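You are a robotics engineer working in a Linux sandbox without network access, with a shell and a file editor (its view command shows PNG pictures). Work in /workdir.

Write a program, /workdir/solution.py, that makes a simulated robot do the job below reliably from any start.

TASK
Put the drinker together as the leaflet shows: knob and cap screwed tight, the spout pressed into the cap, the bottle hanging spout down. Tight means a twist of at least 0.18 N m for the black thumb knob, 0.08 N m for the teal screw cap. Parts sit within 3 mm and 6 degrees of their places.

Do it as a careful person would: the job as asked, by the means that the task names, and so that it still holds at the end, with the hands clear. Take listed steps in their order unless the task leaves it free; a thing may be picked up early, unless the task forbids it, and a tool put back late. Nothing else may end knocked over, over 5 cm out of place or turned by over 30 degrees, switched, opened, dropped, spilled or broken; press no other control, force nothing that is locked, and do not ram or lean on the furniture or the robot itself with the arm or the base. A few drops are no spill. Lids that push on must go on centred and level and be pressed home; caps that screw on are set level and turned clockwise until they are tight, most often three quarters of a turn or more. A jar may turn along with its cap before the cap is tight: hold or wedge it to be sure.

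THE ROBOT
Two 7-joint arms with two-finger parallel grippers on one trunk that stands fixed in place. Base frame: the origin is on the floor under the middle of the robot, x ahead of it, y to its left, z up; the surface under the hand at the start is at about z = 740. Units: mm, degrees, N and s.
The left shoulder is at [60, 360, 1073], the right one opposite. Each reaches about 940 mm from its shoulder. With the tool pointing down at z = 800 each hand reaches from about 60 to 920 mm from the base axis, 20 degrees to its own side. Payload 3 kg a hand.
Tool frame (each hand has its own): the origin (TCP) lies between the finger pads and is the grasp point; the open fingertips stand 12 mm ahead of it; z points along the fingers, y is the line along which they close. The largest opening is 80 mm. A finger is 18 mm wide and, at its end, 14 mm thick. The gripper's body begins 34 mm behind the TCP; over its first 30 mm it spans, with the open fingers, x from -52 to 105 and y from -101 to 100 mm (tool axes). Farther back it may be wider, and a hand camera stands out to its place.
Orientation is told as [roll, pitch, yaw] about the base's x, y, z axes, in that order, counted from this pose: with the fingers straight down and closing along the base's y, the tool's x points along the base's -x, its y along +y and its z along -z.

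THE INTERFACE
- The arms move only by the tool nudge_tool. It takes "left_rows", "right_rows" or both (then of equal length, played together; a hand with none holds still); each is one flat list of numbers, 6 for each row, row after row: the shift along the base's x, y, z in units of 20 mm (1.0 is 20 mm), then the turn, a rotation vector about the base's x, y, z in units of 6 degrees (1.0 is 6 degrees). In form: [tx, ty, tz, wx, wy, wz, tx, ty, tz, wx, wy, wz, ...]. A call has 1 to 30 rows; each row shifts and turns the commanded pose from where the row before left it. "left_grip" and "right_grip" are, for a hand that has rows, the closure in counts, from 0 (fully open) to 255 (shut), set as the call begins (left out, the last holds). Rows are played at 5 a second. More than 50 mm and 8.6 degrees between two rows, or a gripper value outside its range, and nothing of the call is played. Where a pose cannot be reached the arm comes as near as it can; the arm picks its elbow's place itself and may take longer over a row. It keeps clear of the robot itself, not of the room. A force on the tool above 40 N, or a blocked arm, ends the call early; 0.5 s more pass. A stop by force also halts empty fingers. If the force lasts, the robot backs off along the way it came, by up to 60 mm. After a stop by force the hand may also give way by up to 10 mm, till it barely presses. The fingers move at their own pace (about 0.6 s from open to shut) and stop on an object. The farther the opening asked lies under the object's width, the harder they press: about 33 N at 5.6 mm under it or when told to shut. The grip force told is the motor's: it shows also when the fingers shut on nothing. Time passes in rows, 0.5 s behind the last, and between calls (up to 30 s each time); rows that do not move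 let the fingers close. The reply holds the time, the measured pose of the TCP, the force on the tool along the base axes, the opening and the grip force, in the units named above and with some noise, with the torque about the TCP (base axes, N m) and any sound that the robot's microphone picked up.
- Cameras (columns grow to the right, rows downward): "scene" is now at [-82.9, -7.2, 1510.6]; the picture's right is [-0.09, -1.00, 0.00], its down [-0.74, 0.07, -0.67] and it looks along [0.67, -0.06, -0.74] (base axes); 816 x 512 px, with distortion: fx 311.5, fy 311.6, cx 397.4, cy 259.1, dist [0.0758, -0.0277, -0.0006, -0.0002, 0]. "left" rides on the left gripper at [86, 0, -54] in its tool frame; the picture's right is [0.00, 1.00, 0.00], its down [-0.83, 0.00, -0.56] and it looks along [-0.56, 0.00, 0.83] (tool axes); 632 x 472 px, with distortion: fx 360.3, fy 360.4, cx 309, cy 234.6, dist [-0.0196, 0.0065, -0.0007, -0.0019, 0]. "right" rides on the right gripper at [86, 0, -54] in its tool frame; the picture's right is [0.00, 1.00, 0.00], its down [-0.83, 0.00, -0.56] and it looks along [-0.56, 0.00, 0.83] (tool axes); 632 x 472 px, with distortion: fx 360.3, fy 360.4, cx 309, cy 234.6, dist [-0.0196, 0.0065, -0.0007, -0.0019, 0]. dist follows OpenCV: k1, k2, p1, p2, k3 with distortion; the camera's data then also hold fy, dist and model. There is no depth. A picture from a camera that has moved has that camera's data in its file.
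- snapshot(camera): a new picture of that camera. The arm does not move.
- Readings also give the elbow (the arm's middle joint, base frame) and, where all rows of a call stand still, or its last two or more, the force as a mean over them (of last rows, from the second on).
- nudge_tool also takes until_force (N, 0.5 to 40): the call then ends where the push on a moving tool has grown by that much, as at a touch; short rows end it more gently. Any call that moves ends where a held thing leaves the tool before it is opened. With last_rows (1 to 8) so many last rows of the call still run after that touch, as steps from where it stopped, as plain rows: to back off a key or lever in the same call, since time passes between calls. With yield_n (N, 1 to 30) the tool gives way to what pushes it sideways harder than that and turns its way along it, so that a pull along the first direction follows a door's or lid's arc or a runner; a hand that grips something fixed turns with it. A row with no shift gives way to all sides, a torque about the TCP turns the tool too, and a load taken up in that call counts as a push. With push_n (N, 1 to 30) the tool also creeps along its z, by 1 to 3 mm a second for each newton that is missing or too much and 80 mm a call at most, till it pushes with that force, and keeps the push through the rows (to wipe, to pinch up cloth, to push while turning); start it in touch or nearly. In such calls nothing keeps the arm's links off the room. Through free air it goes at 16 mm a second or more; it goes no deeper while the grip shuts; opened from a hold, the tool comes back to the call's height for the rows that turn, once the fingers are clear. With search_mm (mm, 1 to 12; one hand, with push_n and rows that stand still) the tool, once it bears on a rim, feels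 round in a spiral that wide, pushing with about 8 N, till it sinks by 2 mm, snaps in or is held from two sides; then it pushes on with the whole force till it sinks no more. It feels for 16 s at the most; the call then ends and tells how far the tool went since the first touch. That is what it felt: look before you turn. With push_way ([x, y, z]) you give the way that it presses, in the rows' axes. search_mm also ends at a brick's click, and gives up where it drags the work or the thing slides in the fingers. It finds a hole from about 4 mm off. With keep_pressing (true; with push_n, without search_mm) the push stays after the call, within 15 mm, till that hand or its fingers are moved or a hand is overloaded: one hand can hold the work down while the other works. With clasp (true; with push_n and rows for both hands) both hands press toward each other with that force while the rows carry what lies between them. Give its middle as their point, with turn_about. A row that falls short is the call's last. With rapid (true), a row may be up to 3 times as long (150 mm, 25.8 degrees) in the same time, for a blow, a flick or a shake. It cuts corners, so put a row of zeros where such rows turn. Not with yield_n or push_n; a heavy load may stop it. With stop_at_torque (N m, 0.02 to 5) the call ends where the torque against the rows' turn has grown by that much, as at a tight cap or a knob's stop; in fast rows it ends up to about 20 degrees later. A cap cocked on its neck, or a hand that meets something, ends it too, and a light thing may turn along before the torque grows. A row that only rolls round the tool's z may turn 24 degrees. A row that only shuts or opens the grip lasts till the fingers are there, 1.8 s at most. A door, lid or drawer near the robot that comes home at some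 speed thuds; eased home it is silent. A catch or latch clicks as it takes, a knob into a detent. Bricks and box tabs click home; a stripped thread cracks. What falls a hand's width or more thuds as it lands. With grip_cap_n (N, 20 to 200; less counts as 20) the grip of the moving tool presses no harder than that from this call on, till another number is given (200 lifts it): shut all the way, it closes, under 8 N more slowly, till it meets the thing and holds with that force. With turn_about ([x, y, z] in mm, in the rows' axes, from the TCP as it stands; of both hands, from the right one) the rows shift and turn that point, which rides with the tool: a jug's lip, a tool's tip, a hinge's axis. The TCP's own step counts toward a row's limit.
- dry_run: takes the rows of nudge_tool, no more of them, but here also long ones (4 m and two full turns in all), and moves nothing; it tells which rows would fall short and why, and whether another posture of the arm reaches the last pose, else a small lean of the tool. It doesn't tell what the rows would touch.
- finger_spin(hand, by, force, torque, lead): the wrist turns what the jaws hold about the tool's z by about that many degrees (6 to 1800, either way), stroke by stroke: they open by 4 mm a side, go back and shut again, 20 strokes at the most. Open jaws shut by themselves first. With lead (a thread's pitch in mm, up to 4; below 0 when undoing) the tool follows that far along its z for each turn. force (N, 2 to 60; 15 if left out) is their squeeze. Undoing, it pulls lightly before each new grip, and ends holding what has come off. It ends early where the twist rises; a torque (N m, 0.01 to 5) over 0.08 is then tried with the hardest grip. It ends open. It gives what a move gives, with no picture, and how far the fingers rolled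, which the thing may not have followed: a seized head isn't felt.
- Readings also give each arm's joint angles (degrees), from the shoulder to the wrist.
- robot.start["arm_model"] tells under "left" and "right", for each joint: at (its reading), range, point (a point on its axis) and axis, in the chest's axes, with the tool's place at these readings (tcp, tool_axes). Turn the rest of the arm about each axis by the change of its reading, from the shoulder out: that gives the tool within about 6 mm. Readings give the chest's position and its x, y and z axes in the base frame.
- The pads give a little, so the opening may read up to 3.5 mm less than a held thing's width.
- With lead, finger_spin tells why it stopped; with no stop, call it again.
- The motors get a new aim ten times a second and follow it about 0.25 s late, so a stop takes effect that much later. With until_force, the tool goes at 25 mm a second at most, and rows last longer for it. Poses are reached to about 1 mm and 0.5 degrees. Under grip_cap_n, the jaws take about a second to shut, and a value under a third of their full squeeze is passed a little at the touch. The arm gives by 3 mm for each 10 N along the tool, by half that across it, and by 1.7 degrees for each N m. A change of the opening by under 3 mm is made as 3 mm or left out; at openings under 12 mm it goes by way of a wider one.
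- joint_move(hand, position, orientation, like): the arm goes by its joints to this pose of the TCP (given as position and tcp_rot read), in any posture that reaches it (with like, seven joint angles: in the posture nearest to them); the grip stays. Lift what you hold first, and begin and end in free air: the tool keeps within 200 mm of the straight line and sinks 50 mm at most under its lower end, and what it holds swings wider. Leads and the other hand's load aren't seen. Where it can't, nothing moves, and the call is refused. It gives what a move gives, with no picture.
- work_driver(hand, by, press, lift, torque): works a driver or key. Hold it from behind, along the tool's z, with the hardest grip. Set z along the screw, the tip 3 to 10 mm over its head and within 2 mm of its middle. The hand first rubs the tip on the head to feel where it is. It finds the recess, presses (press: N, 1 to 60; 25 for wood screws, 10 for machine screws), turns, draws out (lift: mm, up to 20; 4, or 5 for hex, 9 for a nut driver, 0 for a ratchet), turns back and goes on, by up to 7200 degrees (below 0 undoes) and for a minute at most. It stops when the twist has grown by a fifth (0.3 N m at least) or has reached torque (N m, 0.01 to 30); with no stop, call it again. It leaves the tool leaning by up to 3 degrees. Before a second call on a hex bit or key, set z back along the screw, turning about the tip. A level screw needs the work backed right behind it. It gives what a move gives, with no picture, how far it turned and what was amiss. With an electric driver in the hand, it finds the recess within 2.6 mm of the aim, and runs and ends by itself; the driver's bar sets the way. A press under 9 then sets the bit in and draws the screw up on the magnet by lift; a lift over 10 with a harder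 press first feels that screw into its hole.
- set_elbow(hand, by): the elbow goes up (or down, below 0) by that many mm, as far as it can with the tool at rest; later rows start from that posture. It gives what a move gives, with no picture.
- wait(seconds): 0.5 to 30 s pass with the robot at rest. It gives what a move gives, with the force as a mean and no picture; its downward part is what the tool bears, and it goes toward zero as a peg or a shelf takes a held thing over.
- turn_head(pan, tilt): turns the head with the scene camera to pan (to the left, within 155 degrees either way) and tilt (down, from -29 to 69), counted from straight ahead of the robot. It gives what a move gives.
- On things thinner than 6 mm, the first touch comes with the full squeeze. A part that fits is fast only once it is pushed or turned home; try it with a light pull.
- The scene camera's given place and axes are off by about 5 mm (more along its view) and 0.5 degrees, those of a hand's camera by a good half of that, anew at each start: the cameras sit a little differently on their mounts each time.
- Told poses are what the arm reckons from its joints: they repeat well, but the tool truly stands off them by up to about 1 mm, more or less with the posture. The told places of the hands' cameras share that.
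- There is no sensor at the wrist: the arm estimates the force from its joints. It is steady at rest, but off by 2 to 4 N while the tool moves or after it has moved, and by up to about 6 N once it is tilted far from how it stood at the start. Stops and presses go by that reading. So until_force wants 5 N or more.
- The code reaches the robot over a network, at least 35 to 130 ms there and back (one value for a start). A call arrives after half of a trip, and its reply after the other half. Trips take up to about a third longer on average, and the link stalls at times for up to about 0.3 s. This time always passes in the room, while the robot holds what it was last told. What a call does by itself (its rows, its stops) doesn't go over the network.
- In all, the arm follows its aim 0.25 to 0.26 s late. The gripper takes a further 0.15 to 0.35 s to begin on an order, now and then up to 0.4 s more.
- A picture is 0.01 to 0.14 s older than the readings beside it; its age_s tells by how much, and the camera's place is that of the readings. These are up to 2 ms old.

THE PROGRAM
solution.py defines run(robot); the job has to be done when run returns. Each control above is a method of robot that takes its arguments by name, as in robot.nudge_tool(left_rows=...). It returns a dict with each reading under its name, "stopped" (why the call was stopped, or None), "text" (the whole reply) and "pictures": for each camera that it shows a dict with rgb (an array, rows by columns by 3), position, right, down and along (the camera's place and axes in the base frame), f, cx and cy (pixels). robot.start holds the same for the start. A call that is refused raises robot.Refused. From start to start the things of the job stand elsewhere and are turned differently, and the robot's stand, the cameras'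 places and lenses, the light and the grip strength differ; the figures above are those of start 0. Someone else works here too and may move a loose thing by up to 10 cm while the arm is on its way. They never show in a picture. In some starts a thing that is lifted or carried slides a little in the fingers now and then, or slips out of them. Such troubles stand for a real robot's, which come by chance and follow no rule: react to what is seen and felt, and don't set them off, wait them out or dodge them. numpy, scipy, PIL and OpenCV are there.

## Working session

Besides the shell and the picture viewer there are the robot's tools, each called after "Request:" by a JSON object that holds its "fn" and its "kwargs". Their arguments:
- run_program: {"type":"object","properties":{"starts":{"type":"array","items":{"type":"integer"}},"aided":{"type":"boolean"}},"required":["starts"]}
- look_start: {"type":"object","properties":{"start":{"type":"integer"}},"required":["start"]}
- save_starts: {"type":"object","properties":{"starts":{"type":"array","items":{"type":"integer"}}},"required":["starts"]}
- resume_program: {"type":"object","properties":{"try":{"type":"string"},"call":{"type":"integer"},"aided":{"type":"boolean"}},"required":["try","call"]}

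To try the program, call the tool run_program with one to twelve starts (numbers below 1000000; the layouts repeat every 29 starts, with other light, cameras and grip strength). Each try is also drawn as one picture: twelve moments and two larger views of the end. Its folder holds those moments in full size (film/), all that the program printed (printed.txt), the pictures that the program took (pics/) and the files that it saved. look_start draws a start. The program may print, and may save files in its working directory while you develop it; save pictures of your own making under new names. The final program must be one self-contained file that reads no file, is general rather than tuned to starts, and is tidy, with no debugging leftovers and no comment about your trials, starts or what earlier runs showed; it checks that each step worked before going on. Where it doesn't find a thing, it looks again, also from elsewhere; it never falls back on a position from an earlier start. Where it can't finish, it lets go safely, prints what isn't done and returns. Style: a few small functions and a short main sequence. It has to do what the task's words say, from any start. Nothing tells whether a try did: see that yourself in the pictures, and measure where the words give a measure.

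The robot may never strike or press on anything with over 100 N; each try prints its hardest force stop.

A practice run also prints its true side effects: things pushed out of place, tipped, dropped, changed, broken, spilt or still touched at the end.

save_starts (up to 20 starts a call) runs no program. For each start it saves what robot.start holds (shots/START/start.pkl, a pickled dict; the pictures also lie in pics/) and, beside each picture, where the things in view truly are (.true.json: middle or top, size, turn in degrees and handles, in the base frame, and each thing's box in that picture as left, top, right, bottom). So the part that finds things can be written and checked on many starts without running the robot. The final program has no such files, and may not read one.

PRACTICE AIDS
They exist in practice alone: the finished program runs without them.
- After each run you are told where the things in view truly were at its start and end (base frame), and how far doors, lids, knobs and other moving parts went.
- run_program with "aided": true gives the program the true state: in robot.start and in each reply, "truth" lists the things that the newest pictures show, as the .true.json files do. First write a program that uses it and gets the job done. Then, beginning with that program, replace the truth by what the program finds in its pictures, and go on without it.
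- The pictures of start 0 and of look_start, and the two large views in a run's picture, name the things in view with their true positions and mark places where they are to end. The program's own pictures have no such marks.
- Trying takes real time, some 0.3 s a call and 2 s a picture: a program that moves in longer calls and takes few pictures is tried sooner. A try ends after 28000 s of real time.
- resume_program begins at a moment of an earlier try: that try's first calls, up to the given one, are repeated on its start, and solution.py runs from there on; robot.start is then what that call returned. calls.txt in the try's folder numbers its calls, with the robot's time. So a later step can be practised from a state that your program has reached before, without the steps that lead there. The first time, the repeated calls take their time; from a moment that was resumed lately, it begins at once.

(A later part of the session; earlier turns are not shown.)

```bash
cd /workdir; cat p/3_chain.py p/4_see.py
```

```text
# ---------------------------------------------------------------- the arms' kinematics

EASY_POSTURE = np.array([10.0, 0, 0, 120, 0, 60, -45])
LEAST_WRIST_BEND = 8


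class Chain:
    """Forward and inverse kinematics of one arm, for many poses at once."""

    def __init__(self, model, chest):
        self.zero, self.range = np.array(model["at"]), np.array(model["range"])
        self.range[5, 0] = LEAST_WRIST_BEND
        self.points = carry(chest, np.array(model["point"]))
        self.axes = unit(np.array(model["axis"]) @ chest[:3, :3].T)
        self.tool = chest @ frame(model["tcp"], model["tool_axes"])

    def forward(self, joints):
        """The tool's poses, and a point and the direction of each joint's axis."""
        pose, points, axes = np.tile(SAME, (len(joints), 1, 1)), [], []
        for point, axis, by in zip(self.points, self.axes, (joints - self.zero).T):
            points.append(carry(pose, point[None])[:, 0])
            axes.append(pose[:, :3, :3] @ axis)
            step = np.tile(SAME, (len(joints), 1, 1))
            step[:, :3, :3] = Rotation.from_rotvec(by[:, None] * axis, degrees=True).as_matrix()
            step[:, :3, 3] = point - step[:, :3, :3] @ point
            pose = pose @ step
        return pose @ self.tool, np.stack(points, 1), np.stack(axes, 1)

    def solve(self, poses):
        """Joint angles, and how many degrees they keep from their limits (-1: out of reach)."""
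        seeds = np.tile(EASY_POSTURE, (2, len(poses), 1))
        seeds[..., 6] += [[-70], [70]]
        joints, room = self.approach(np.vstack([poses, poses]), np.vstack(seeds))
        best = np.arange(len(poses)) + len(poses) * np.argmax(room.reshape(2, -1), 0)
        return joints[best], room[best]

    def approach(self, poses, joints, rounds=50):
        """As solve, but starting from the given joint angles."""
        low, high = self.range.T
        for n in range(rounds):
            now, points, axes = self.forward(joints)
            swing = rotvec(poses[:, :3, :3] @ now[:, :3, :3].swapaxes(1, 2))
            miss = np.hstack([(poses - now)[:, :3, 3] / 300, np.radians(swing)])
            jac = np.concatenate([np.cross(axes, now[:, None, :3, 3] - points) / 300, axes], 2)
            wish = np.maximum(low + 30 - joints, 0) - np.maximum(joints - high + 30, 0)
            wish[:, 2] -= 0.3 * joints[:, 2]
            wish *= 0.5 * (n < rounds - 12) * (np.arange(7) < 6)
            rest = np.degrees(miss) - np.einsum("nji,nj->ni", jac, wish)
            step = wish + np.einsum("nij,nj->ni", jac @ inv(jac.swapaxes(1, 2) @ jac + 2e-3 * np.eye(6)), rest)
            joints = np.clip(joints + step / np.maximum(1, np.abs(step).max(1) / 20)[:, None], low, high)
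        return joints, np.where(norm(miss) < 0.003, np.minimum(joints - low, high - joints).min(1), -1)


# ---------------------------------------------------------------- pictures

# log(red / green) and log(blue / green), counted from the board's: mean, change with brightness, spread.
MATERIALS = {
    "green": ((-0.01, 0.00), (0.07, 0.09), (0.03, 0.03)),
    "pine": ((0.44, -0.27), (-0.09, 0.17), (0.04, 0.04)),
    "wood": ((0.59, -0.53), (-0.11, 0.25), (0.06, 0.10)),
    "grey": ((0.27, 0.07), (-0.01, 0.00), (0.05, 0.06)),
    "blue": ((0.07, 0.20), (0.08, 0.06), (0.05, 0.04)),
    "teal": ((-0.90, 0.08), (0.10, 0.07), (0.28, 0.06)),
    "red": ((0.95, -0.19), (-0.20, 0.02), (0.16, 0.08)),
}


def sample(image, pixels):
    return cv2.remap(image, pixels.astype(np.float32), None, cv2.INTER_LINEAR, borderMode=cv2.BORDER_REPLICATE)


class View:
    """A picture with the pose of its camera, that camera's colour of the board, and what stands in the way."""

    def __init__(self, picture, pose, green=None, screens=()):
        self.pose, self.green, self.screens = pose, green, list(screens)
        self.focal = np.array([picture["f"], picture.get("fy", picture["f"])])
        self.centre = np.array([picture["cx"], picture["cy"]])
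        self.dist = np.array(picture.get("dist", np.zeros(5)), float)
        self.rgb = np.asarray(picture["rgb"], np.float32)
        self.light = cv2.GaussianBlur(((self.rgb + 8) / 100) ** 2, (0, 0), 0.7)
        self.log = np.log(cv2.GaussianBlur(self.rgb, (0, 0), 1.0) + 6)
        self.limit = np.array(self.rgb.shape[1::-1]) - 1

    @property
    def eye(self):
        return self.pose[:3, 3]

    def project(self, pose, points):
        """Pixels of the points of a thing, given its pose in the camera's frame."""
        p = carry(pose, points)
        x, y = np.moveaxis(np.clip(p[..., :2] / np.maximum(p[..., 2:], 1), -1.6, 1.6), -1, 0)
        k1, k2, p1, p2, k3 = self.dist
        r = x * x + y * y
        gain = 1 + np.minimum(r, 2.5) * (k1 + np.minimum(r, 2.5) * (k2 + r * k3))
        bent = [x * gain + 2 * p1 * x * y + p2 * (r + 2 * x * x), y * gain + p1 * (r + 2 * y * y) + 2 * p2 * x * y]
        return np.stack(bent, -1) * self.focal + self.centre

    def pixels(self, points, pose=SAME):
        return self.project(inv(self.pose) @ pose, points)

    def points(self, pixels, height):
        """Where the pixels' rays meet a level plane."""
        flat = ((np.asarray(pixels, float) - self.centre) / self.focal).reshape(-1, 1, 2)
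        flat = cv2.undistortPoints(flat, np.eye(3), self.dist)[:, 0]
        rays = np.c_[flat, np.ones(len(flat))] @ self.pose[:3, :3].T
        return self.eye + rays * (height - self.eye[2]) / np.minimum(rays[:, 2:], -0.05)

    def inside(self, pixels):
        return ((pixels > 3) & (pixels < self.limit - 3)).all(-1)

    @cached_property
    def paints(self):
        """For each paint, how likely each pixel shows it."""
        log = self.log - np.float32(self.green)
        bright = log[..., 1]
        tint, noise = log[..., ::2] - bright[..., None], 1.2 * np.exp(-self.log[..., ::2])
        odds = {}
        for name, (mean, slope, spread) in MATERIALS.items():
            spread = np.hypot(np.float32(spread), noise)
            miss = norm((tint - np.float32(mean) - np.float32(slope) * np.maximum(bright, -1.4)[..., None]) / spread)
            odds[name] = (1 + miss ** 2 / 6) ** -4 / (spread[..., 0] * spread[..., 1])
        total = sum(odds.values()) + 0.02
        paints = {name: share / total for name, share in odds.items()}
        glare = np.clip((self.rgb.min(2) - 205) / 25, 0, 1)
        return dict(paints, black=paints["grey"] * np.clip(-0.2 - 2 * bright, 0, 1),
                    steel=np.maximum(paints["grey"] * np.clip(3.4 + 2 * bright, 0, 1), glare))

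    def covered(self):
        """A mask of the pixels that show the screens."""
        mask = np.zeros(self.rgb.shape[:2], np.uint8)
        for shape, pose in self.screens:
            for solid in shape.solids:
                if carry(inv(self.pose) @ pose, solid.hull)[:, 2].min() > 15:
                    cv2.fillConvexPoly(mask, cv2.convexHull(np.int32(self.pixels(solid.hull, pose).round())), 1)
        return cv2.dilate(mask, np.ones((5, 5))) > 0

    def evidence(self, shape):
        """One layer for each paint of the shape: 1 where a pixel has it, -1 where not, 0 behind the screens."""
        return np.dstack([2 * self.paints[name] - 1 for name in shape.paints]) * ~self.covered()[..., None]

    def stamp(self, shape, pose, scale):
        """The shape's paints as layers of a small picture, and the place of its corner."""
        points, paint = shape.skin
        order = np.argsort(-carry(inv(self.pose) @ pose, points)[:, 2])
        pixels = np.int32((self.pixels(points[order], pose) + 0.5) * scale + 1000) - 1000
        corner = pixels.min(0)
        labels = np.full((pixels.max(0) - corner + 1)[::-1], -1)
        labels[pixels[:, 1] - corner[1], pixels[:, 0] - corner[0]] = paint[order]
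        return np.float32(labels[..., None] == np.arange(len(shape.paints))), corner

    def edges(self, shape, pose):
        """The edge points of a shape that this camera can see, with their tangents."""
        points, tangents = shape.seen_edges(carry(inv(pose), self.eye[None])[0])
        seen = self.inside(self.pixels(points, pose))
        for screen, place in self.screens:
            seen &= ~screen.hides(carry(inv(place) @ pose, points), carry(inv(place), self.eye[None])[0])
        return points[seen], tangents[seen]

    def match(self, pose, points, tangents, reach):
        """For each edge point: its normal in the picture, the way along it to the best step, and how clear that is."""
        at = self.project(pose, points)
        along = self.project(pose, points + 0.2 * tangents) - at
        along /= norm(along)[:, None] + 1e-9
        normal = along[:, ::-1] * [1, -1]
        offsets = np.arange(-reach - 1, reach + 1.1, 0.5)
        line = at[:, None] + offsets[:, None] * normal[:, None]
        profile = sum(sample(self.light, line + k * along[:, None]) for k in (-1.5, 0, 1.5)) / 3
        slope = norm(profile[:, 2:] - profile[:, :-2])
        before, here, after = slope[:, :-2], slope[:, 1:-1], slope[:, 2:]
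        where = offsets[2:-2] + 0.25 * (before - after) / np.minimum(before - 2 * here + after, -1e-6)
        step = 10 * norm(profile[:, 3:-1] ** 0.25 - profile[:, 1:-3] ** 0.25)
        clear = step ** 2 / (step ** 2 + 0.35 ** 2) * ((here >= before) & (here > after))
        best = np.arange(len(at)), np.argmax(clear * step ** 0.3 * np.exp(-(where / reach) ** 2), 1)
        return normal, np.clip(where[best], -reach, reach), clear[best]


# ---------------------------------------------------------------- fitting shapes to pictures

Fit = namedtuple("Fit", "score pose")
FOUND, SURE_POINTS, REACHES = 0.2, 60, (7, 5, 4, 3, 2, 2)
AT_REST, UPRIGHT = [3, 3, 0.7, 3, 3, 10], [3, 3, 0.4, 0.1, 0.1, 10]


def best_of(fits):
    return max(fits, key=lambda fit: fit.score)


def adjust(sights, spread, reaches):
    """Fits numbers, of the given spread about zero, so that edges fall on steps in the pictures.

    A sight is a view, edge points with their tangents, and a function that gives for rows of the numbers the poses
    of the points in the camera's frame. Returns the numbers and the share of the edges that found a step.
    """
    spread = np.asarray(spread, float)
    x = np.zeros(len(spread))
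    for reach in reaches:
        matrix, vector, found, total = np.diag(spread ** -2), -x / spread ** 2, 0, 1e-9
        for view, (points, tangents), posed in sights:
            if len(points) > 2:
                poses = posed(x + 0.01 * np.eye(len(x) + 1, len(x)))
                normal, off, clear = view.match(poses[-1], points, tangents, reach)
                length = np.sin(np.radians(angle(unit(points - inv(poses[-1])[:3, 3]), unit(tangents))))
                moved = view.project(poses, points)
                jac = np.sum((moved[:-1] - moved[-1]) * normal, 2) / 0.01
                weight = length * clear / (1 + (off / (0.35 * reach)) ** 2) * min(1, SURE_POINTS / length.sum())
                matrix, vector = matrix + (jac * weight) @ jac.T, vector + (jac * weight) @ off
                found, total = found + length @ (clear * np.exp(-(off / 1.2) ** 2)), total + length.sum()
        x = x + np.linalg.solve(matrix, vector)
    return x, found / total


def refine(shape, pose, views, spread, axes=SAME, reaches=REACHES):
    """The pose whose edges fit the views best; spread is its freedom along and about the axes."""
    pivot = frame(shape.middle(pose), axes[:3, :3].T)

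    def posed(x, view=None):
        return (inv(view.pose) @ pivot if view else pivot) @ twists(x) @ inv(pivot) @ pose

    x, share = adjust([(view, view.edges(shape, pose), partial(posed, view=view)) for view in views], spread, reaches)
    return Fit(share, posed(x[None])[0])


class Colours:
    """Compares the colours in a view with a shape's, at a scale that suits the shape near a given point."""

    def __init__(self, view, shape, point):
        self.view, self.shape = view, shape
        self.scale = min(1.0, norm(point - view.eye) / view.focal[0] / (1.1 * shape.step))
        layers = cv2.resize(view.evidence(shape), None, fx=self.scale, fy=self.scale, interpolation=cv2.INTER_AREA)
        self.layers = np.pad(np.atleast_3d(layers), ((1, 1), (1, 1), (0, 0)))

    def cut(self, pose, margin):
        """The shape's stamp, and the evidence under it and a margin round it."""
        stamp, corner = self.view.stamp(self.shape, pose, self.scale)
        rows, columns = (np.clip(np.arange(-margin, size + margin) + first + 1, 0, limit - 1)
                         for size, first, limit in zip(stamp.shape, corner[::-1], self.layers.shape))
        return stamp, self.layers[rows][:, columns]

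    def slide(self, pose):
        """The best sum of evidence within the shape's own size, and the way there in pixels."""
        margin = int(0.8 * self.shape.size / self.shape.step)
        stamp, window = self.cut(pose, margin)
        _, total, _, at = cv2.minMaxLoc(cv2.matchTemplate(np.ascontiguousarray(window), stamp, cv2.TM_CCORR))
        return total, np.subtract(at, margin) / self.scale

    def fill(self, pose):
        """1 if the shape at this pose has its colours all over and none of them around it, 0 if it has them nowhere."""
        stamp, window = self.cut(pose, 4)
        stamp = np.pad(stamp, ((4, 4), (4, 4), (0, 0)))
        inner, outer = (cv2.dilate(stamp.max(2), np.ones((n, n))) for n in (3, 9))
        spill = np.mean(np.maximum(window[outer > inner].max(1), 0))
        return (0.5 + 0.5 * np.sum(window * stamp) / stamp.sum()) * (1 - 0.8 * spill)


def settle(shape, pose, stand):
    """Lets a shape down onto the table, the board or the stand's base."""
    x, y, z = np.abs(carry(inv(stand) @ pose, shape.probes) + [0, 0, 1000]).T
    ground = np.select([(x < 60) & (y < 50), (x < BOARD_SIZE[0] / 2 - 2) & (y < BOARD_SIZE[1] / 2 - 2)],
                       [BASE_TOP, 0], -BOARD_THICKNESS)
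    return shift(z=(ground + 1000 - z).max()) @ pose


def patches(view, shape, stand, count):
    """Pixels in the middle of the patches on the table that have the shape's main paint."""
    width = int(0.8 * shape.size * view.focal[0] / (view.eye[2] - stand[2, 3])) | 1
    paint = np.maximum(view.evidence(shape)[..., 0], 0)
    blobs = cv2.blur(paint, (width, width)) - cv2.blur(paint, (4 * width, 4 * width))
    for _ in range(4 * count):
        _, strength, _, pixel = cv2.minMaxLoc(blobs)
        if strength < 0.06 or not count:
            return
        cv2.circle(blobs, pixel, 2 * width, 0, -1)
        x, y, _ = carry(inv(stand), view.points([pixel], stand[2, 3]))[0]
        if -180 < x < 300 and abs(y) < 480:
            count -= 1
            yield np.array(pixel, float)


def guesses(view, shape, lies, pixel, stand, count):
    """The resting poses near a pixel that agree best with the colours there."""
    point = view.points([pixel], stand[2, 3] + shape.mid[2])[0]
    colours, found = Colours(view, shape, point), []
    for lie in lies:
        pose = settle(shape, shift(*point - shape.middle(lie)) @ lie, stand)
        total, way = colours.slide(pose)
        target = view.pixels(shape.middle(pose)[None]) + way
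        for _ in range(2):
            middle = shape.middle(pose)
            pose = settle(shape, shift(*view.points(target, middle[2])[0] - middle) @ pose, stand)
        found.append(Fit(total, pose))
    ranked = sorted(found, key=lambda fit: -fit.score)
    usual = [fit for fit in ranked[count:] if fit.pose[2, 2] > 0.9 * lies[0][2, 2] > 0.5]
    inverted = [fit for fit in ranked[count:] if fit.pose[2, 2] < -0.99]
    return [fit.pose for fit in ranked[:count] + usual[:2] + inverted[:1] if fit.score > 0]


def judge(shape, poses, views, spread, axes=SAME, reaches=REACHES):
    """Refines each pose; returns the one whose edges and colours agree best with the views."""
    best = Fit(0.0, None)
    for pose in poses:
        share, pose = refine(shape, pose, views, spread, axes, reaches)
        if share > 0.8 * best.score:
            share, pose = refine(shape, pose, views, spread, axes, (3, 2, 2))
            fills = [Colours(view, shape, shape.middle(pose)).fill(pose) for view in views]
            best = best_of([best, Fit(share * max(fills), pose)])
    return best


def judge_resting(part, poses, views, stand):
    """The best of the poses of a part that lies on something. A level or usual way to lie counts for more."""
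    best = Fit(0.0, None)
    for pose in poses:
        plumb = abs(pose[2, 2]) > 0.999 and len(part.twins) > 1
        score, pose = judge(part.shape, [pose], views, UPRIGHT if plumb else AT_REST)
        if pose is not None:
            afloat = (settle(part.shape, pose, stand)[2, 3] - pose[2, 3]) / (2 if plumb else 4)
            usual = (pose @ part.twins)[:, 2, 2] - part.rests[0][2, 2]
            score *= (1 if np.abs(usual).min() < 0.3 else 0.8) * (0.75 + 0.25 * np.exp(-afloat ** 2))
            best = best_of([best, Fit(score, pose)])
    return best


def find(part, views, stand):
    """Searches the views for a part that rests on the table."""
    poses = [pose for view in views for pixel in patches(view, part.shape, stand, 4)
             for pose in guesses(view, part.shape, part.rests, pixel, stand, 4)]
    return judge_resting(part, poses, views, stand)


def in_hand(shape, tool, grasp, views):
    """The pose of a held shape: about where the grasp had it, unless it has clearly slid or swung."""
    pad, inside = tool @ shift(z=3), shift(z=-3) @ inv(grasp)
    still = judge(shape, [pad @ inside], views, [0.15, 0.1, 0.15, 0.2, 0.4, 0.2], tool)
    moves = [SAME, shift(z=5), shift(z=-5), shift(z=11), shift(x=6), shift(x=-6)]
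    for swings in (6, -6, 14, -14), range(-100, 101, 10):
        moves += [turn(y=swing) for swing in swings]
        slid = judge(shape, pad @ moves @ inside, views, [2.5, 0.6, 2.5, 2, 5, 0.4], tool, (16, 12, 9, *REACHES))
        if max(slid.score, still.score) > FOUND:
            break
    return slid if slid.score > (1.55 if shape.size < 30 else 1.25) * still.score else still


def pad_edges(opening, grown=0.0):
    """Points and tangents along the edges of the finger pads that a hand's camera sees."""
    mirror = np.array([[[1, 1, 1]], [[1, -1, 1]]])
    points = np.linspace(PAD_EDGES[:, 0], PAD_EDGES[:, 1], 8).reshape(-1, 3)
    tangents = np.tile(PAD_EDGES[:, 1] - PAD_EDGES[:, 0], (8, 1)) / 10
    points = points + grown * (points - PAD_MIDDLE) + [0, opening / 2, 0]
    return np.vstack(points * mirror), np.vstack(tangents * mirror)


def find_pads(sightings):
    """How far a hand's camera sits off its told place, from views of the hand's own pads: (view, tool, opening)."""
    grid = np.stack(np.meshgrid(*[np.arange(-14, 15) * step for step in (0.7, 0.7, 1.1)]), -1).reshape(-1, 1, 3)
    contrast = 0
    for view, tool, opening in sightings:
        dark, bright = (carry(inv(view.pose) @ tool, pad_edges(opening, grown)[0]) + grid for grown in (-0.1, 0.1))
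        dark, bright = (sample(view.log[..., 1], view.project(SAME, points)) for points in (dark, bright))
        contrast += np.tanh(bright - dark).sum(1)
    start = shift(*grid[np.argmax(contrast), 0])
    sights = [(view, pad_edges(opening), lambda x, seen=start @ inv(view.pose) @ tool: twists(x) @ seen)
              for view, tool, opening in sightings]
    x, share = adjust(sights, [2, 2, 2, 0.1, 0.1, 0.1], (4, 3, 2, 2))
    return Fit(share, inv(twists(x[None])[0] @ start))


def calibrate(sightings, views, stand):
    """The remaining error of a camera's mount, and the stand's pose, from views of the pads and of the stand."""
    def on_hand(seen):
        return lambda x: twists(x[:, :6]) @ seen

    def on_table(view):
        return lambda x: twists(x[:, :6]) @ inv(view.pose) @ stand @ twists(x[:, 6:])

    sights = 4 * [(view, pad_edges(opening), on_hand(inv(view.pose) @ tool)) for view, tool, opening in sightings]
    sights += [(view, view.edges(shape, stand), on_table(view)) for view in views for shape in (STAND, BOARD)]
    x, _ = adjust(sights, [1, 1, 1, 0.2, 0.2, 0.2, 4, 4, 2, 0.01, 0.01, 1], (9, 7, 5, 4, 3, 3, 2, 2))
    mount, move = twists(x.reshape(2, 6))
    return inv(mount), stand @ move


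def board_green(view, stand):
    """The board's colour in its better lit parts."""
    pixels = view.pixels(np.stack(np.meshgrid(range(-130, 131, 10), range(-370, 371, 10), 0), -1).reshape(-1, 3), stand)
    colours = sample(view.log, pixels[None])[0][view.inside(pixels)]
    colours = colours[colours[:, 1] > colours[:, 0] + 0.08]
    if len(colours) < 100:
        raise Trouble("the board is not in view")
    return np.median(colours[np.argsort(colours[:, 1])[len(colours) // 2:-len(colours) // 10]], 0)


def find_board(view):
    """Roughly, the pose of the board's top: where a rectangle of its size covers most green."""
    red, green, blue = np.moveaxis(view.log, -1, 0)
    mask = np.float32((green > red + 0.06) & (green > blue + 0.06))
    grid = np.stack(np.meshgrid(np.arange(-500, 500, 4.0), np.arange(-800, 800, 4.0), 0), -1)[:, :, 0]
    fits = []
    for yaw in range(-25, 26):
        place = shift(600, 0, TABLE_HEIGHT + BOARD_THICKNESS / 2) @ turn(z=yaw)
        shares = cv2.blur(sample(mask, view.pixels(grid, place)), (BOARD_SIZE // 4).tolist())
        _, share, _, (column, row) = cv2.minMaxLoc(cv2.blur(shares, (7, 7)))
        fits.append(Fit(share, place @ shift(*grid[row, column, :2], BOARD_THICKNESS / 2)))
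    return best_of(fits)


def find_stand(views, board):
    """The stand in the board's middle, with its post at either end."""
    poses = [board @ shift(x, y) @ way for x in (-14, 0, 14) for y in (-12, 0, 12) for way in yaws(180)]
    poses = [refine(STAND, pose, views, [9, 9, 1, 0.01, 0.01, 1], reaches=(10, 8, 6, 4, 3)) for pose in poses]
    return judge(STAND, [best_of(poses).pose], views, [3, 3, 1, 0.01, 0.01, 0.5])


def find_leaflet(views, stand):
    """The leaflet's face, from the line on which it meets the table behind the board, or None."""
    x, y = np.meshgrid(np.arange(155, 280, 2.0), np.arange(-450, 450, 2.0))
    grid = carry(stand, np.dstack([x, y, 0 * x - BOARD_THICKNESS]))
    paper = [sample(view.paints["steel"], view.pixels(grid)) * view.inside(view.pixels(grid)) for view in views]
    paper = np.uint8(cv2.blur(np.max(paper, 0), (3, 3)) > 0.5)
    outlines, _ = cv2.findContours(paper, cv2.RETR_EXTERNAL, cv2.CHAIN_APPROX_NONE)
    areas = [cv2.contourArea(outline) for outline in outlines]
    large = [outline for outline, area in zip(outlines, areas) if area > 0.3 * max(areas)]
    if not large:
        return None
    corners = cv2.approxPolyDP(cv2.convexHull(np.vstack(large)), 1.5, True)[:, 0]
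    corners = grid[corners[:, 1], corners[:, 0]]
    sides = [(a, b) for a, b in zip(corners, np.roll(corners, 1, 0)) if b[1] > a[1] + 60 or a[1] > b[1] + 60]
    back = corners[:, 0].max() - 10
    sides = [sorted(side, key=lambda end: end[1]) for side in sides if max(side[0][0], side[1][0]) < back]
    if not sides:
        return None
    a, b = max(sides, key=lambda side: norm(side[0] - side[1]))
    return shift(*(a + b) / 2) @ turn(z=np.degrees(np.arctan2(a[0] - b[0], b[1] - a[1]))) @ turn(y=LEAFLET_LEAN)
```

```bash
cd /workdir; cat p/5_robot.py
```

```text
# ---------------------------------------------------------------- the arms

STILL = [[0.0] * 6]
TRAVEL_HEIGHT, MOST_CROSSING, ARMS_APART = 135, 265, 260
CEILING = Shape(100, air=[Box(0, 110, 400, 600)])
Choice = namedtuple("Choice", "cost pose")
NO_CHOICE = Choice(np.inf, None)


def viewing(target, distance, yaw=0, pitch=0):
    """The tool pose whose camera looks at the target."""
    return shift(*target) @ turn(z=yaw) @ turn(y=pitch) @ DOWN @ shift(*-distance * CAMERA[:3, 2] - CAMERA[:3, 3])


def raised(pose, height):
    return shift(z=max(0, height - pose[2, 3])) @ pose


def backed(pose, by):
    """A tool pose drawn back from its work: upward, or along the tool where that lies about level."""
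    return shift(z=by) @ pose if pose[2, 2] < -0.3 else pose @ shift(z=-by)


class Arm:
    def __init__(self, cell, side):
        self.cell, self.side, self.sign = cell, side, 1 if side == "left" else -1
        start = cell.readings
        self.chain = Chain(start["arm_model"][side], frame(start["chest position"], start["chest axes"]))
        self.mount, self.green = SAME, None
        self.aim, self.load, self.grasp = self.pose, None, None

    def read(self, name):
        return self.cell.readings[f"{self.side}_{name}"]

    @property
    def other(self):
        return self.cell.arms[self.sign > 0]

    @property
    def pose(self):
        axes = Rotation.from_euler("xyz", self.read("tcp_rot"), degrees=True).as_matrix().T
        return frame(self.read("position"), axes) @ DOWN

    @property
    def load_pose(self):
        return self.pose @ inv(self.grasp.pose)

    @property
    def by_foot(self):
        """Whether the hand holds the bottle from its foot."""
        return "bottle" in (self.load or "") and self.grasp.pose[2, 2] > 0.99

    def bodies(self, opening=None):
        """Hand, fingers and load in the tool's frame; given an opening, the empty hand so far open."""
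        load = [(SHAPES[self.load], inv(self.grasp.pose))] if self.load and opening is None else []
        return [(HAND, SAME), (fingers(round(opening or self.read("opening"))), SAME)] + load

    def obstacles(self, without=(), together=False):
        other = [(shape, self.other.pose @ pose) for shape, pose in self.other.bodies()] if together else []
        return self.cell.obstacles(without) + other

    def gaps(self, poses, joints, bodies, obstacles):
        """How far the bodies and the forearm keep from each obstacle: obstacles by poses."""
        tools, points, _ = self.chain.forward(joints)
        spine = np.linspace(points[:, 3], points[:, 5], 6, axis=1) + (poses - tools)[:, None, :3, 3]
        return np.array([np.min([shape.gap(poses @ local, other, place) for shape, local in bodies]
                                + [other.distance(carry(inv(place), spine)).min(1) - 70], 0)
                         for other, place in obstacles])

    def may_go(self, poses):
        """Which poses leave the other arm a place to wait that is well within the table."""
        return max(self.sign * self.cell.stand[1, 3], 0) - self.sign * poses[:, 1, 3] < MOST_CROSSING

    def choose(self, poses, opening, obstacles, costs=0.0, limit=np.inf):
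        """The pose that is best reached and has most room, on its way in too."""
        costs = costs + 0.02 * np.maximum(-self.sign * poses[:, 1, 3], 0)
        usable = (costs < limit) & self.may_go(poses)
        if not usable.any():
            return NO_CHOICE
        poses, best = poses[usable], Choice(limit, None)
        joints, room = self.chain.solve(poses)
        high = np.array([raised(pose, self.cell.stand[2, 3] + TRAVEL_HEIGHT) for pose in poses])
        room = np.minimum(room, self.chain.approach(high, joints, 20)[1])
        costs = costs[usable] + np.where(room < 3, np.inf, 0.3 * np.maximum(25 - room, 0)) + 0.01 * np.abs(joints[:, 6])
        soft = np.array([shape is not FLOOR for shape, _ in obstacles])
        for n in np.argsort(costs):
            if costs[n] >= best.cost - 0.3:
                break
            for backs in (0,), (0, 10, 24, 45, 75, 120):
                way = np.array([backed(poses[n], by) for by in backs])
                gaps = self.gaps(way, np.tile(joints[n], (len(way), 1)), self.bodies(opening), obstacles).min(1)
                cost = costs[n] + np.sum(np.maximum(8 - gaps[soft], 0) ** 2) / 4
                if gaps.min() < 0.9 or cost >= best.cost:
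                    break
            else:
                best = Choice(cost, poses[n])
        return best if best.pose is not None else NO_CHOICE

    def order(self, control, **arguments):
        """Calls one of the robot's controls; returns why it was stopped, if so."""
        try:
            self.cell.readings = getattr(self.cell.robot, control)(**arguments)
        except self.cell.robot.Refused as refusal:
            raise Refusal(f"{control} was refused: {refusal}") from refusal
        self.cell.sounds += self.cell.readings.get("heard") or ""
        for arm in self.cell.arms:
            if arm.load and arm.read("opening") < 0.6 * arm.grasp.width:
                name, arm.load, arm.aim, self.aim = arm.load, None, arm.pose, self.pose
                raise Trouble(f"the {name} slipped out of the fingers")
        return self.cell.readings["stopped"]

    def play(self, rows, **options):
        """Plays rows of (shift in mm, turn in degrees); returns why they were stopped, if so."""
        flat = (np.array(rows) / [20, 20, 20, 6, 6, 6]).ravel().tolist()
        return self.order("nudge_tool", **{f"{self.side}_rows": flat}, **options)

    def line(self, goal, step=30, **options):
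        """Goes straight to a pose; returns why it stopped short, if so."""
        way = np.r_[(goal - self.aim)[:3, 3], rotvec(goal @ inv(self.aim))]
        count = int(min(30, np.ceil(max(norm(way[:3]) / step, norm(way[3:]) / 8, 1))))
        stopped = self.play([way / count] * count, **options)
        self.aim = self.pose if stopped else goal
        return stopped

    def jump(self, goal, joints=None):
        """Goes to a pose by the joints, which is the more exact way. Without joint angles, it keeps its posture."""
        stopped = self.order("joint_move", hand=self.side, position=goal[:3, 3].tolist(),
                             orientation=roll_pitch_yaw(goal @ DOWN),
                             like=self.read("joint angles") if joints is None else joints.tolist())
        self.aim = self.pose if stopped else goal
        if stopped:
            raise Trouble(f"the {self.side} arm was stopped on its way")

    def follow(self, poses, path, stride):
        """Goes along poses by their joint angles, or by rows where the robot finds no way for the joints."""
        for n in range(stride, len(poses), stride):
            try:
                self.jump(poses[n], path[n])
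            except Refusal:
                for pose in poses[n - stride + 1:n + 1]:
                    if self.line(pose) or norm((self.pose - pose)[:3, 3]) > 10:
                        raise Trouble(f"the {self.side} arm cannot follow its way") from None
                self.jump(poses[n])

    def travel(self, goal, together=False):
        """Rises, crosses over the things on the table and comes down to a pose. The other arm makes room first."""
        if not together:
            self.other.park(self.aim[1, 3], goal[1, 3])
        obstacles = self.obstacles(together=together) + [(CEILING, self.cell.stand)]
        final = self.chain.solve(goal[None])[0][0]
        for height in self.cell.stand[2, 3] + np.arange(TRAVEL_HEIGHT, 450, 20):
            start, end = raised(self.aim, height), raised(goal, height)
            joints, room = self.chain.approach(np.array([start, end]), np.array([self.read("joint angles"), final]))
            rises = start[2, 3] > self.aim[2, 3] + 1
            path = np.linspace(joints[0] if rises else self.read("joint angles"), joints[1], 13)
            poses = self.chain.forward(path)[0]
            if room[1] >= 0 and self.gaps(poses, path, self.bodies(), obstacles).min() > 8:
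                break
        else:
            raise Trouble(f"the {self.side} arm has no clear way")
        if rises and self.line(start):
            raise Trouble(f"the {self.side} arm was stopped as it rose")
        sags = poses[:, 2, 3].min() < min(start[2, 3], end[2, 3]) - 25
        self.follow(np.vstack([poses[:-1], end[None]]), path, 4 if sags else 12)
        if end[2, 3] > goal[2, 3]:
            self.jump(goal, final)

    def park(self, *needed):
        """Waits at its own side, clear of the y that the other hand needs: high up, or low if it has a load."""
        x, y, z = self.cell.stand[:3, 3]
        x, z = (x, z + 215) if self.load else (min(x, 520), z + 350)
        out = max([400 + self.sign * y / 2] + [ARMS_APART + self.sign * other for other in needed])
        rest = shift(x, self.sign * out, z) @ DOWN
        if norm((rest - self.aim)[:3, 3]) > 30:
            self.travel(rest, together=True)

    def grip(self, opening):
        self.play(STILL, **{f"{self.side}_grip": int(np.clip(255 * (1 - opening / 80), 0, 255))})

    def look(self):
        self.order("wait", seconds=0.5)
        picture = self.cell.robot.snapshot(camera=self.side)["pictures"][self.side]
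        hands = [(fingers(round(arm.read("opening")) + 2), arm.pose) for arm in self.cell.arms]
        return View(picture, self.pose @ CAMERA @ self.mount, self.green, hands)


# ---------------------------------------------------------------- what is where

class Cell:
    """The robot and what it knows of the things before it."""

    def __init__(self, robot):
        self.robot, self.readings = robot, robot.start
        self.arms = [Arm(self, side) for side in ("left", "right")]
        self.places, self.attempt, self.sounds = {}, 0, ""
        self.loose = ["bracket", "sleeve", "bottle", "dish", "knob", "cap", "spout"]
        self.set_board(shift(450, 0, TABLE_HEIGHT + BOARD_THICKNESS))

    @property
    def stand(self):
        return self.places["stand"]

    def set_board(self, pose):
        self.places.update(floor=pose, fixtures=pose, stand=pose)

    def holder(self, name):
        return next((arm for arm in self.arms if arm.load == name), None)

    def whim(self, count):
        """Extra costs that make each new attempt at a step choose otherwise."""
        return 4 * min(self.attempt, 2) * np.random.default_rng(self.attempt).random(count)

    def obstacles(self, without=()):
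        return [(SHAPES[name], pose) for name, pose in self.places.items() if name not in without]

    def screened(self, views, *without):
        """The views, with all known things but the named ones marked as standing in the way."""
        loads = [(SHAPES[arm.load], arm.load_pose) for arm in self.arms if arm.load and arm.load not in without]
        for view in views:
            view.screens[2:] = self.obstacles(("floor", *without)) + loads
        return views


def overview(cell, arm, x, y):
    """Takes an arm's camera high over this place on the board."""
    target = carry(cell.stand, np.array([[x + 80, y, 0]]))[0]
    target[1] = arm.sign * max(arm.sign * target[1], -140)
    ways = np.array([(distance, pitch) for distance in (480, 430, 380) for pitch in (22, 14, 6, -6, -18)])
    poses = np.array([viewing(target, distance, 0, pitch) for distance, pitch in ways])
    choice = arm.choose(poses, 80, arm.obstacles(), (ways[0] - ways) @ [0.12, 0.25])
    if choice.pose is None:
        raise Trouble(f"the {arm.side} arm cannot get over the board")
    arm.travel(choice.pose, together=abs((choice.pose - arm.other.aim)[1, 3]) > 340)


def look_round(cell):
    """Finds the board with the head's camera."""
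    for arm in cell.arms:
        arm.park()
    for head in (None, (0, 45), (25, 45), (-25, 45), (0, 30), (0, 60)):
        if head:
            cell.arms[0].order("turn_head", pan=head[0], tilt=head[1])
        picture = cell.robot.snapshot(camera="scene")["pictures"]["scene"]
        axes = [picture[name] for name in ("right", "down", "along")]
        share, board = find_board(View(picture, frame(picture["position"], axes)))
        if share > 0.68:
            return board
    raise Trouble("the board was not found")


def sight_pads(arm):
    """Measures from the finger pads where a hand's camera sits, and from the board how it sees colours."""
    arm.mount, sightings = SAME, []
    for opening in (25, 70):
        arm.grip(opening)
        sightings.append((arm.look(), arm.pose, arm.read("opening")))
    share, arm.mount = find_pads(sightings)
    if share < 0.55:
        raise Trouble(f"the {arm.side} camera does not see its fingers")
    for view, _, _ in sightings:
        view.pose = view.pose @ arm.mount
        view.green = arm.green = board_green(view, arm.cell.stand)
    return sightings


def get_bearings(cell):
    """Finds the stand, the leaflet and the parts, and calibrates the hands' cameras on the stand."""
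    cell.set_board(look_round(cell))
    sightings = []
    for arm in cell.arms:
        overview(cell, arm, -30 * cell.attempt, 180 * arm.sign)
        sightings.append(sight_pads(arm))
    views = [pair[-1][0] for pair in sightings]
    score, stand = find_stand(views, cell.stand)
    if score < FOUND:
        raise Trouble("the stand was not found")
    cell.set_board(stand)
    leaflet = find_leaflet(views, stand)
    if leaflet is not None:
        cell.places["leaflet"] = leaflet
    find_loose_parts(cell, views)
    for arm, pair, view in zip(cell.arms, sightings, views):
        near = close_views(cell, "stand", arm, 3, 55)
        error, stand = calibrate(pair, cell.screened([view], "stand") + near, cell.stand)
        arm.mount = arm.mount @ error
        cell.set_board(stand)


def find_loose_parts(cell, views):
    """Looks for each loose part where it was, and else all over the table."""
    for name in cell.loose:
        if not cell.holder(name):
            before, fit = cell.places.pop(name, None), Fit(0, None)
            if before is not None:
                fit = Fit(judge(SHAPES[name], [before], cell.screened(views), AT_REST).score, before)
            if fit.score < 1.5 * FOUND:
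                fit = best_of([Fit(max(fit.score, 0.7 * FOUND), before),
                               find(PARTS[name], cell.screened(views), cell.stand)])
            if fit.pose is not None:
                cell.places[name] = fit.pose


def survey(cell, attempt):
    """Looks over the whole table from two places, other ones at each attempt."""
    free, views = [arm for arm in cell.arms if not arm.load], []
    x, y = [(0, 180), (-70, 60), (50, 300), (50, 60), (-70, 300)][attempt % 5]
    for arm, y in zip(free * 2, (y, y if len(free) > 1 else y - 220)):
        overview(cell, arm, x, y * arm.sign)
        views.append(arm.look())
    find_loose_parts(cell, views)


def close_views(cell, name, arm=None, count=2, spacing=45):
    """Near views of a thing, from sides `spacing` degrees apart and as little hidden as can be."""
    shape, pose = SHAPES[name], cell.places[name]
    middle, points = shape.middle(pose), carry(pose, shape.hull[::3])
    angles = [(yaw, pitch) for yaw in range(0, 360, 30) for pitch in (-10, 5, 20)]
    poses = np.array([viewing(middle, 235, yaw, pitch) for yaw, pitch in angles])
    eyes = (poses @ CAMERA)[:, :3, 3]
    hidden = [np.any([other.hides(carry(inv(place), points), carry(inv(place), eye[None])[0])
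                      for other, place in cell.obstacles(["floor", name])], 0).mean() for eye in eyes]
    costs, views = 60 * np.array(hidden) + 0.1 * np.abs(np.array(angles)[:, 1] - 5) + cell.whim(len(poses)), []
    arm = arm or max((arm for arm in cell.arms if not arm.load), key=lambda arm: arm.sign * middle[1])
    for _ in range(count):
        choice = arm.choose(poses, arm.read("opening"), arm.obstacles(), costs)
        if choice.pose is None:
            raise Trouble(f"the {name} is out of reach")
        arm.travel(choice.pose)
        views.append(arm.look())
        apart = angle(unit(eyes - middle), unit(views[-1].eye - middle))
        costs = costs + 0.6 * np.maximum(spacing - apart, 0)
    return cell.screened(views, name)


def measure(cell, name, views):
    """Fits a part to near views of the place where it was seen, in whichever way it lies there."""
    part, before = PARTS[name], cell.places[name]
    poses = [pose for view in views for pose in guesses(
        view, part.shape, part.rests, view.pixels(part.shape.middle(before)[None])[0], cell.stand, 5)]
    return judge_resting(part, [before] + poses, views, cell.stand)


def locate(cell, name):
    """Measures where a loose part lies. If it is not where it was, the table is searched for it."""
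    for attempt in range(6):
        survey(cell, attempt)
        if name in cell.places:
            score, cell.places[name] = measure(cell, name, close_views(cell, name))
            if score > FOUND:
                return
            del cell.places[name]
    raise Trouble(f"the {name} was not found")
```

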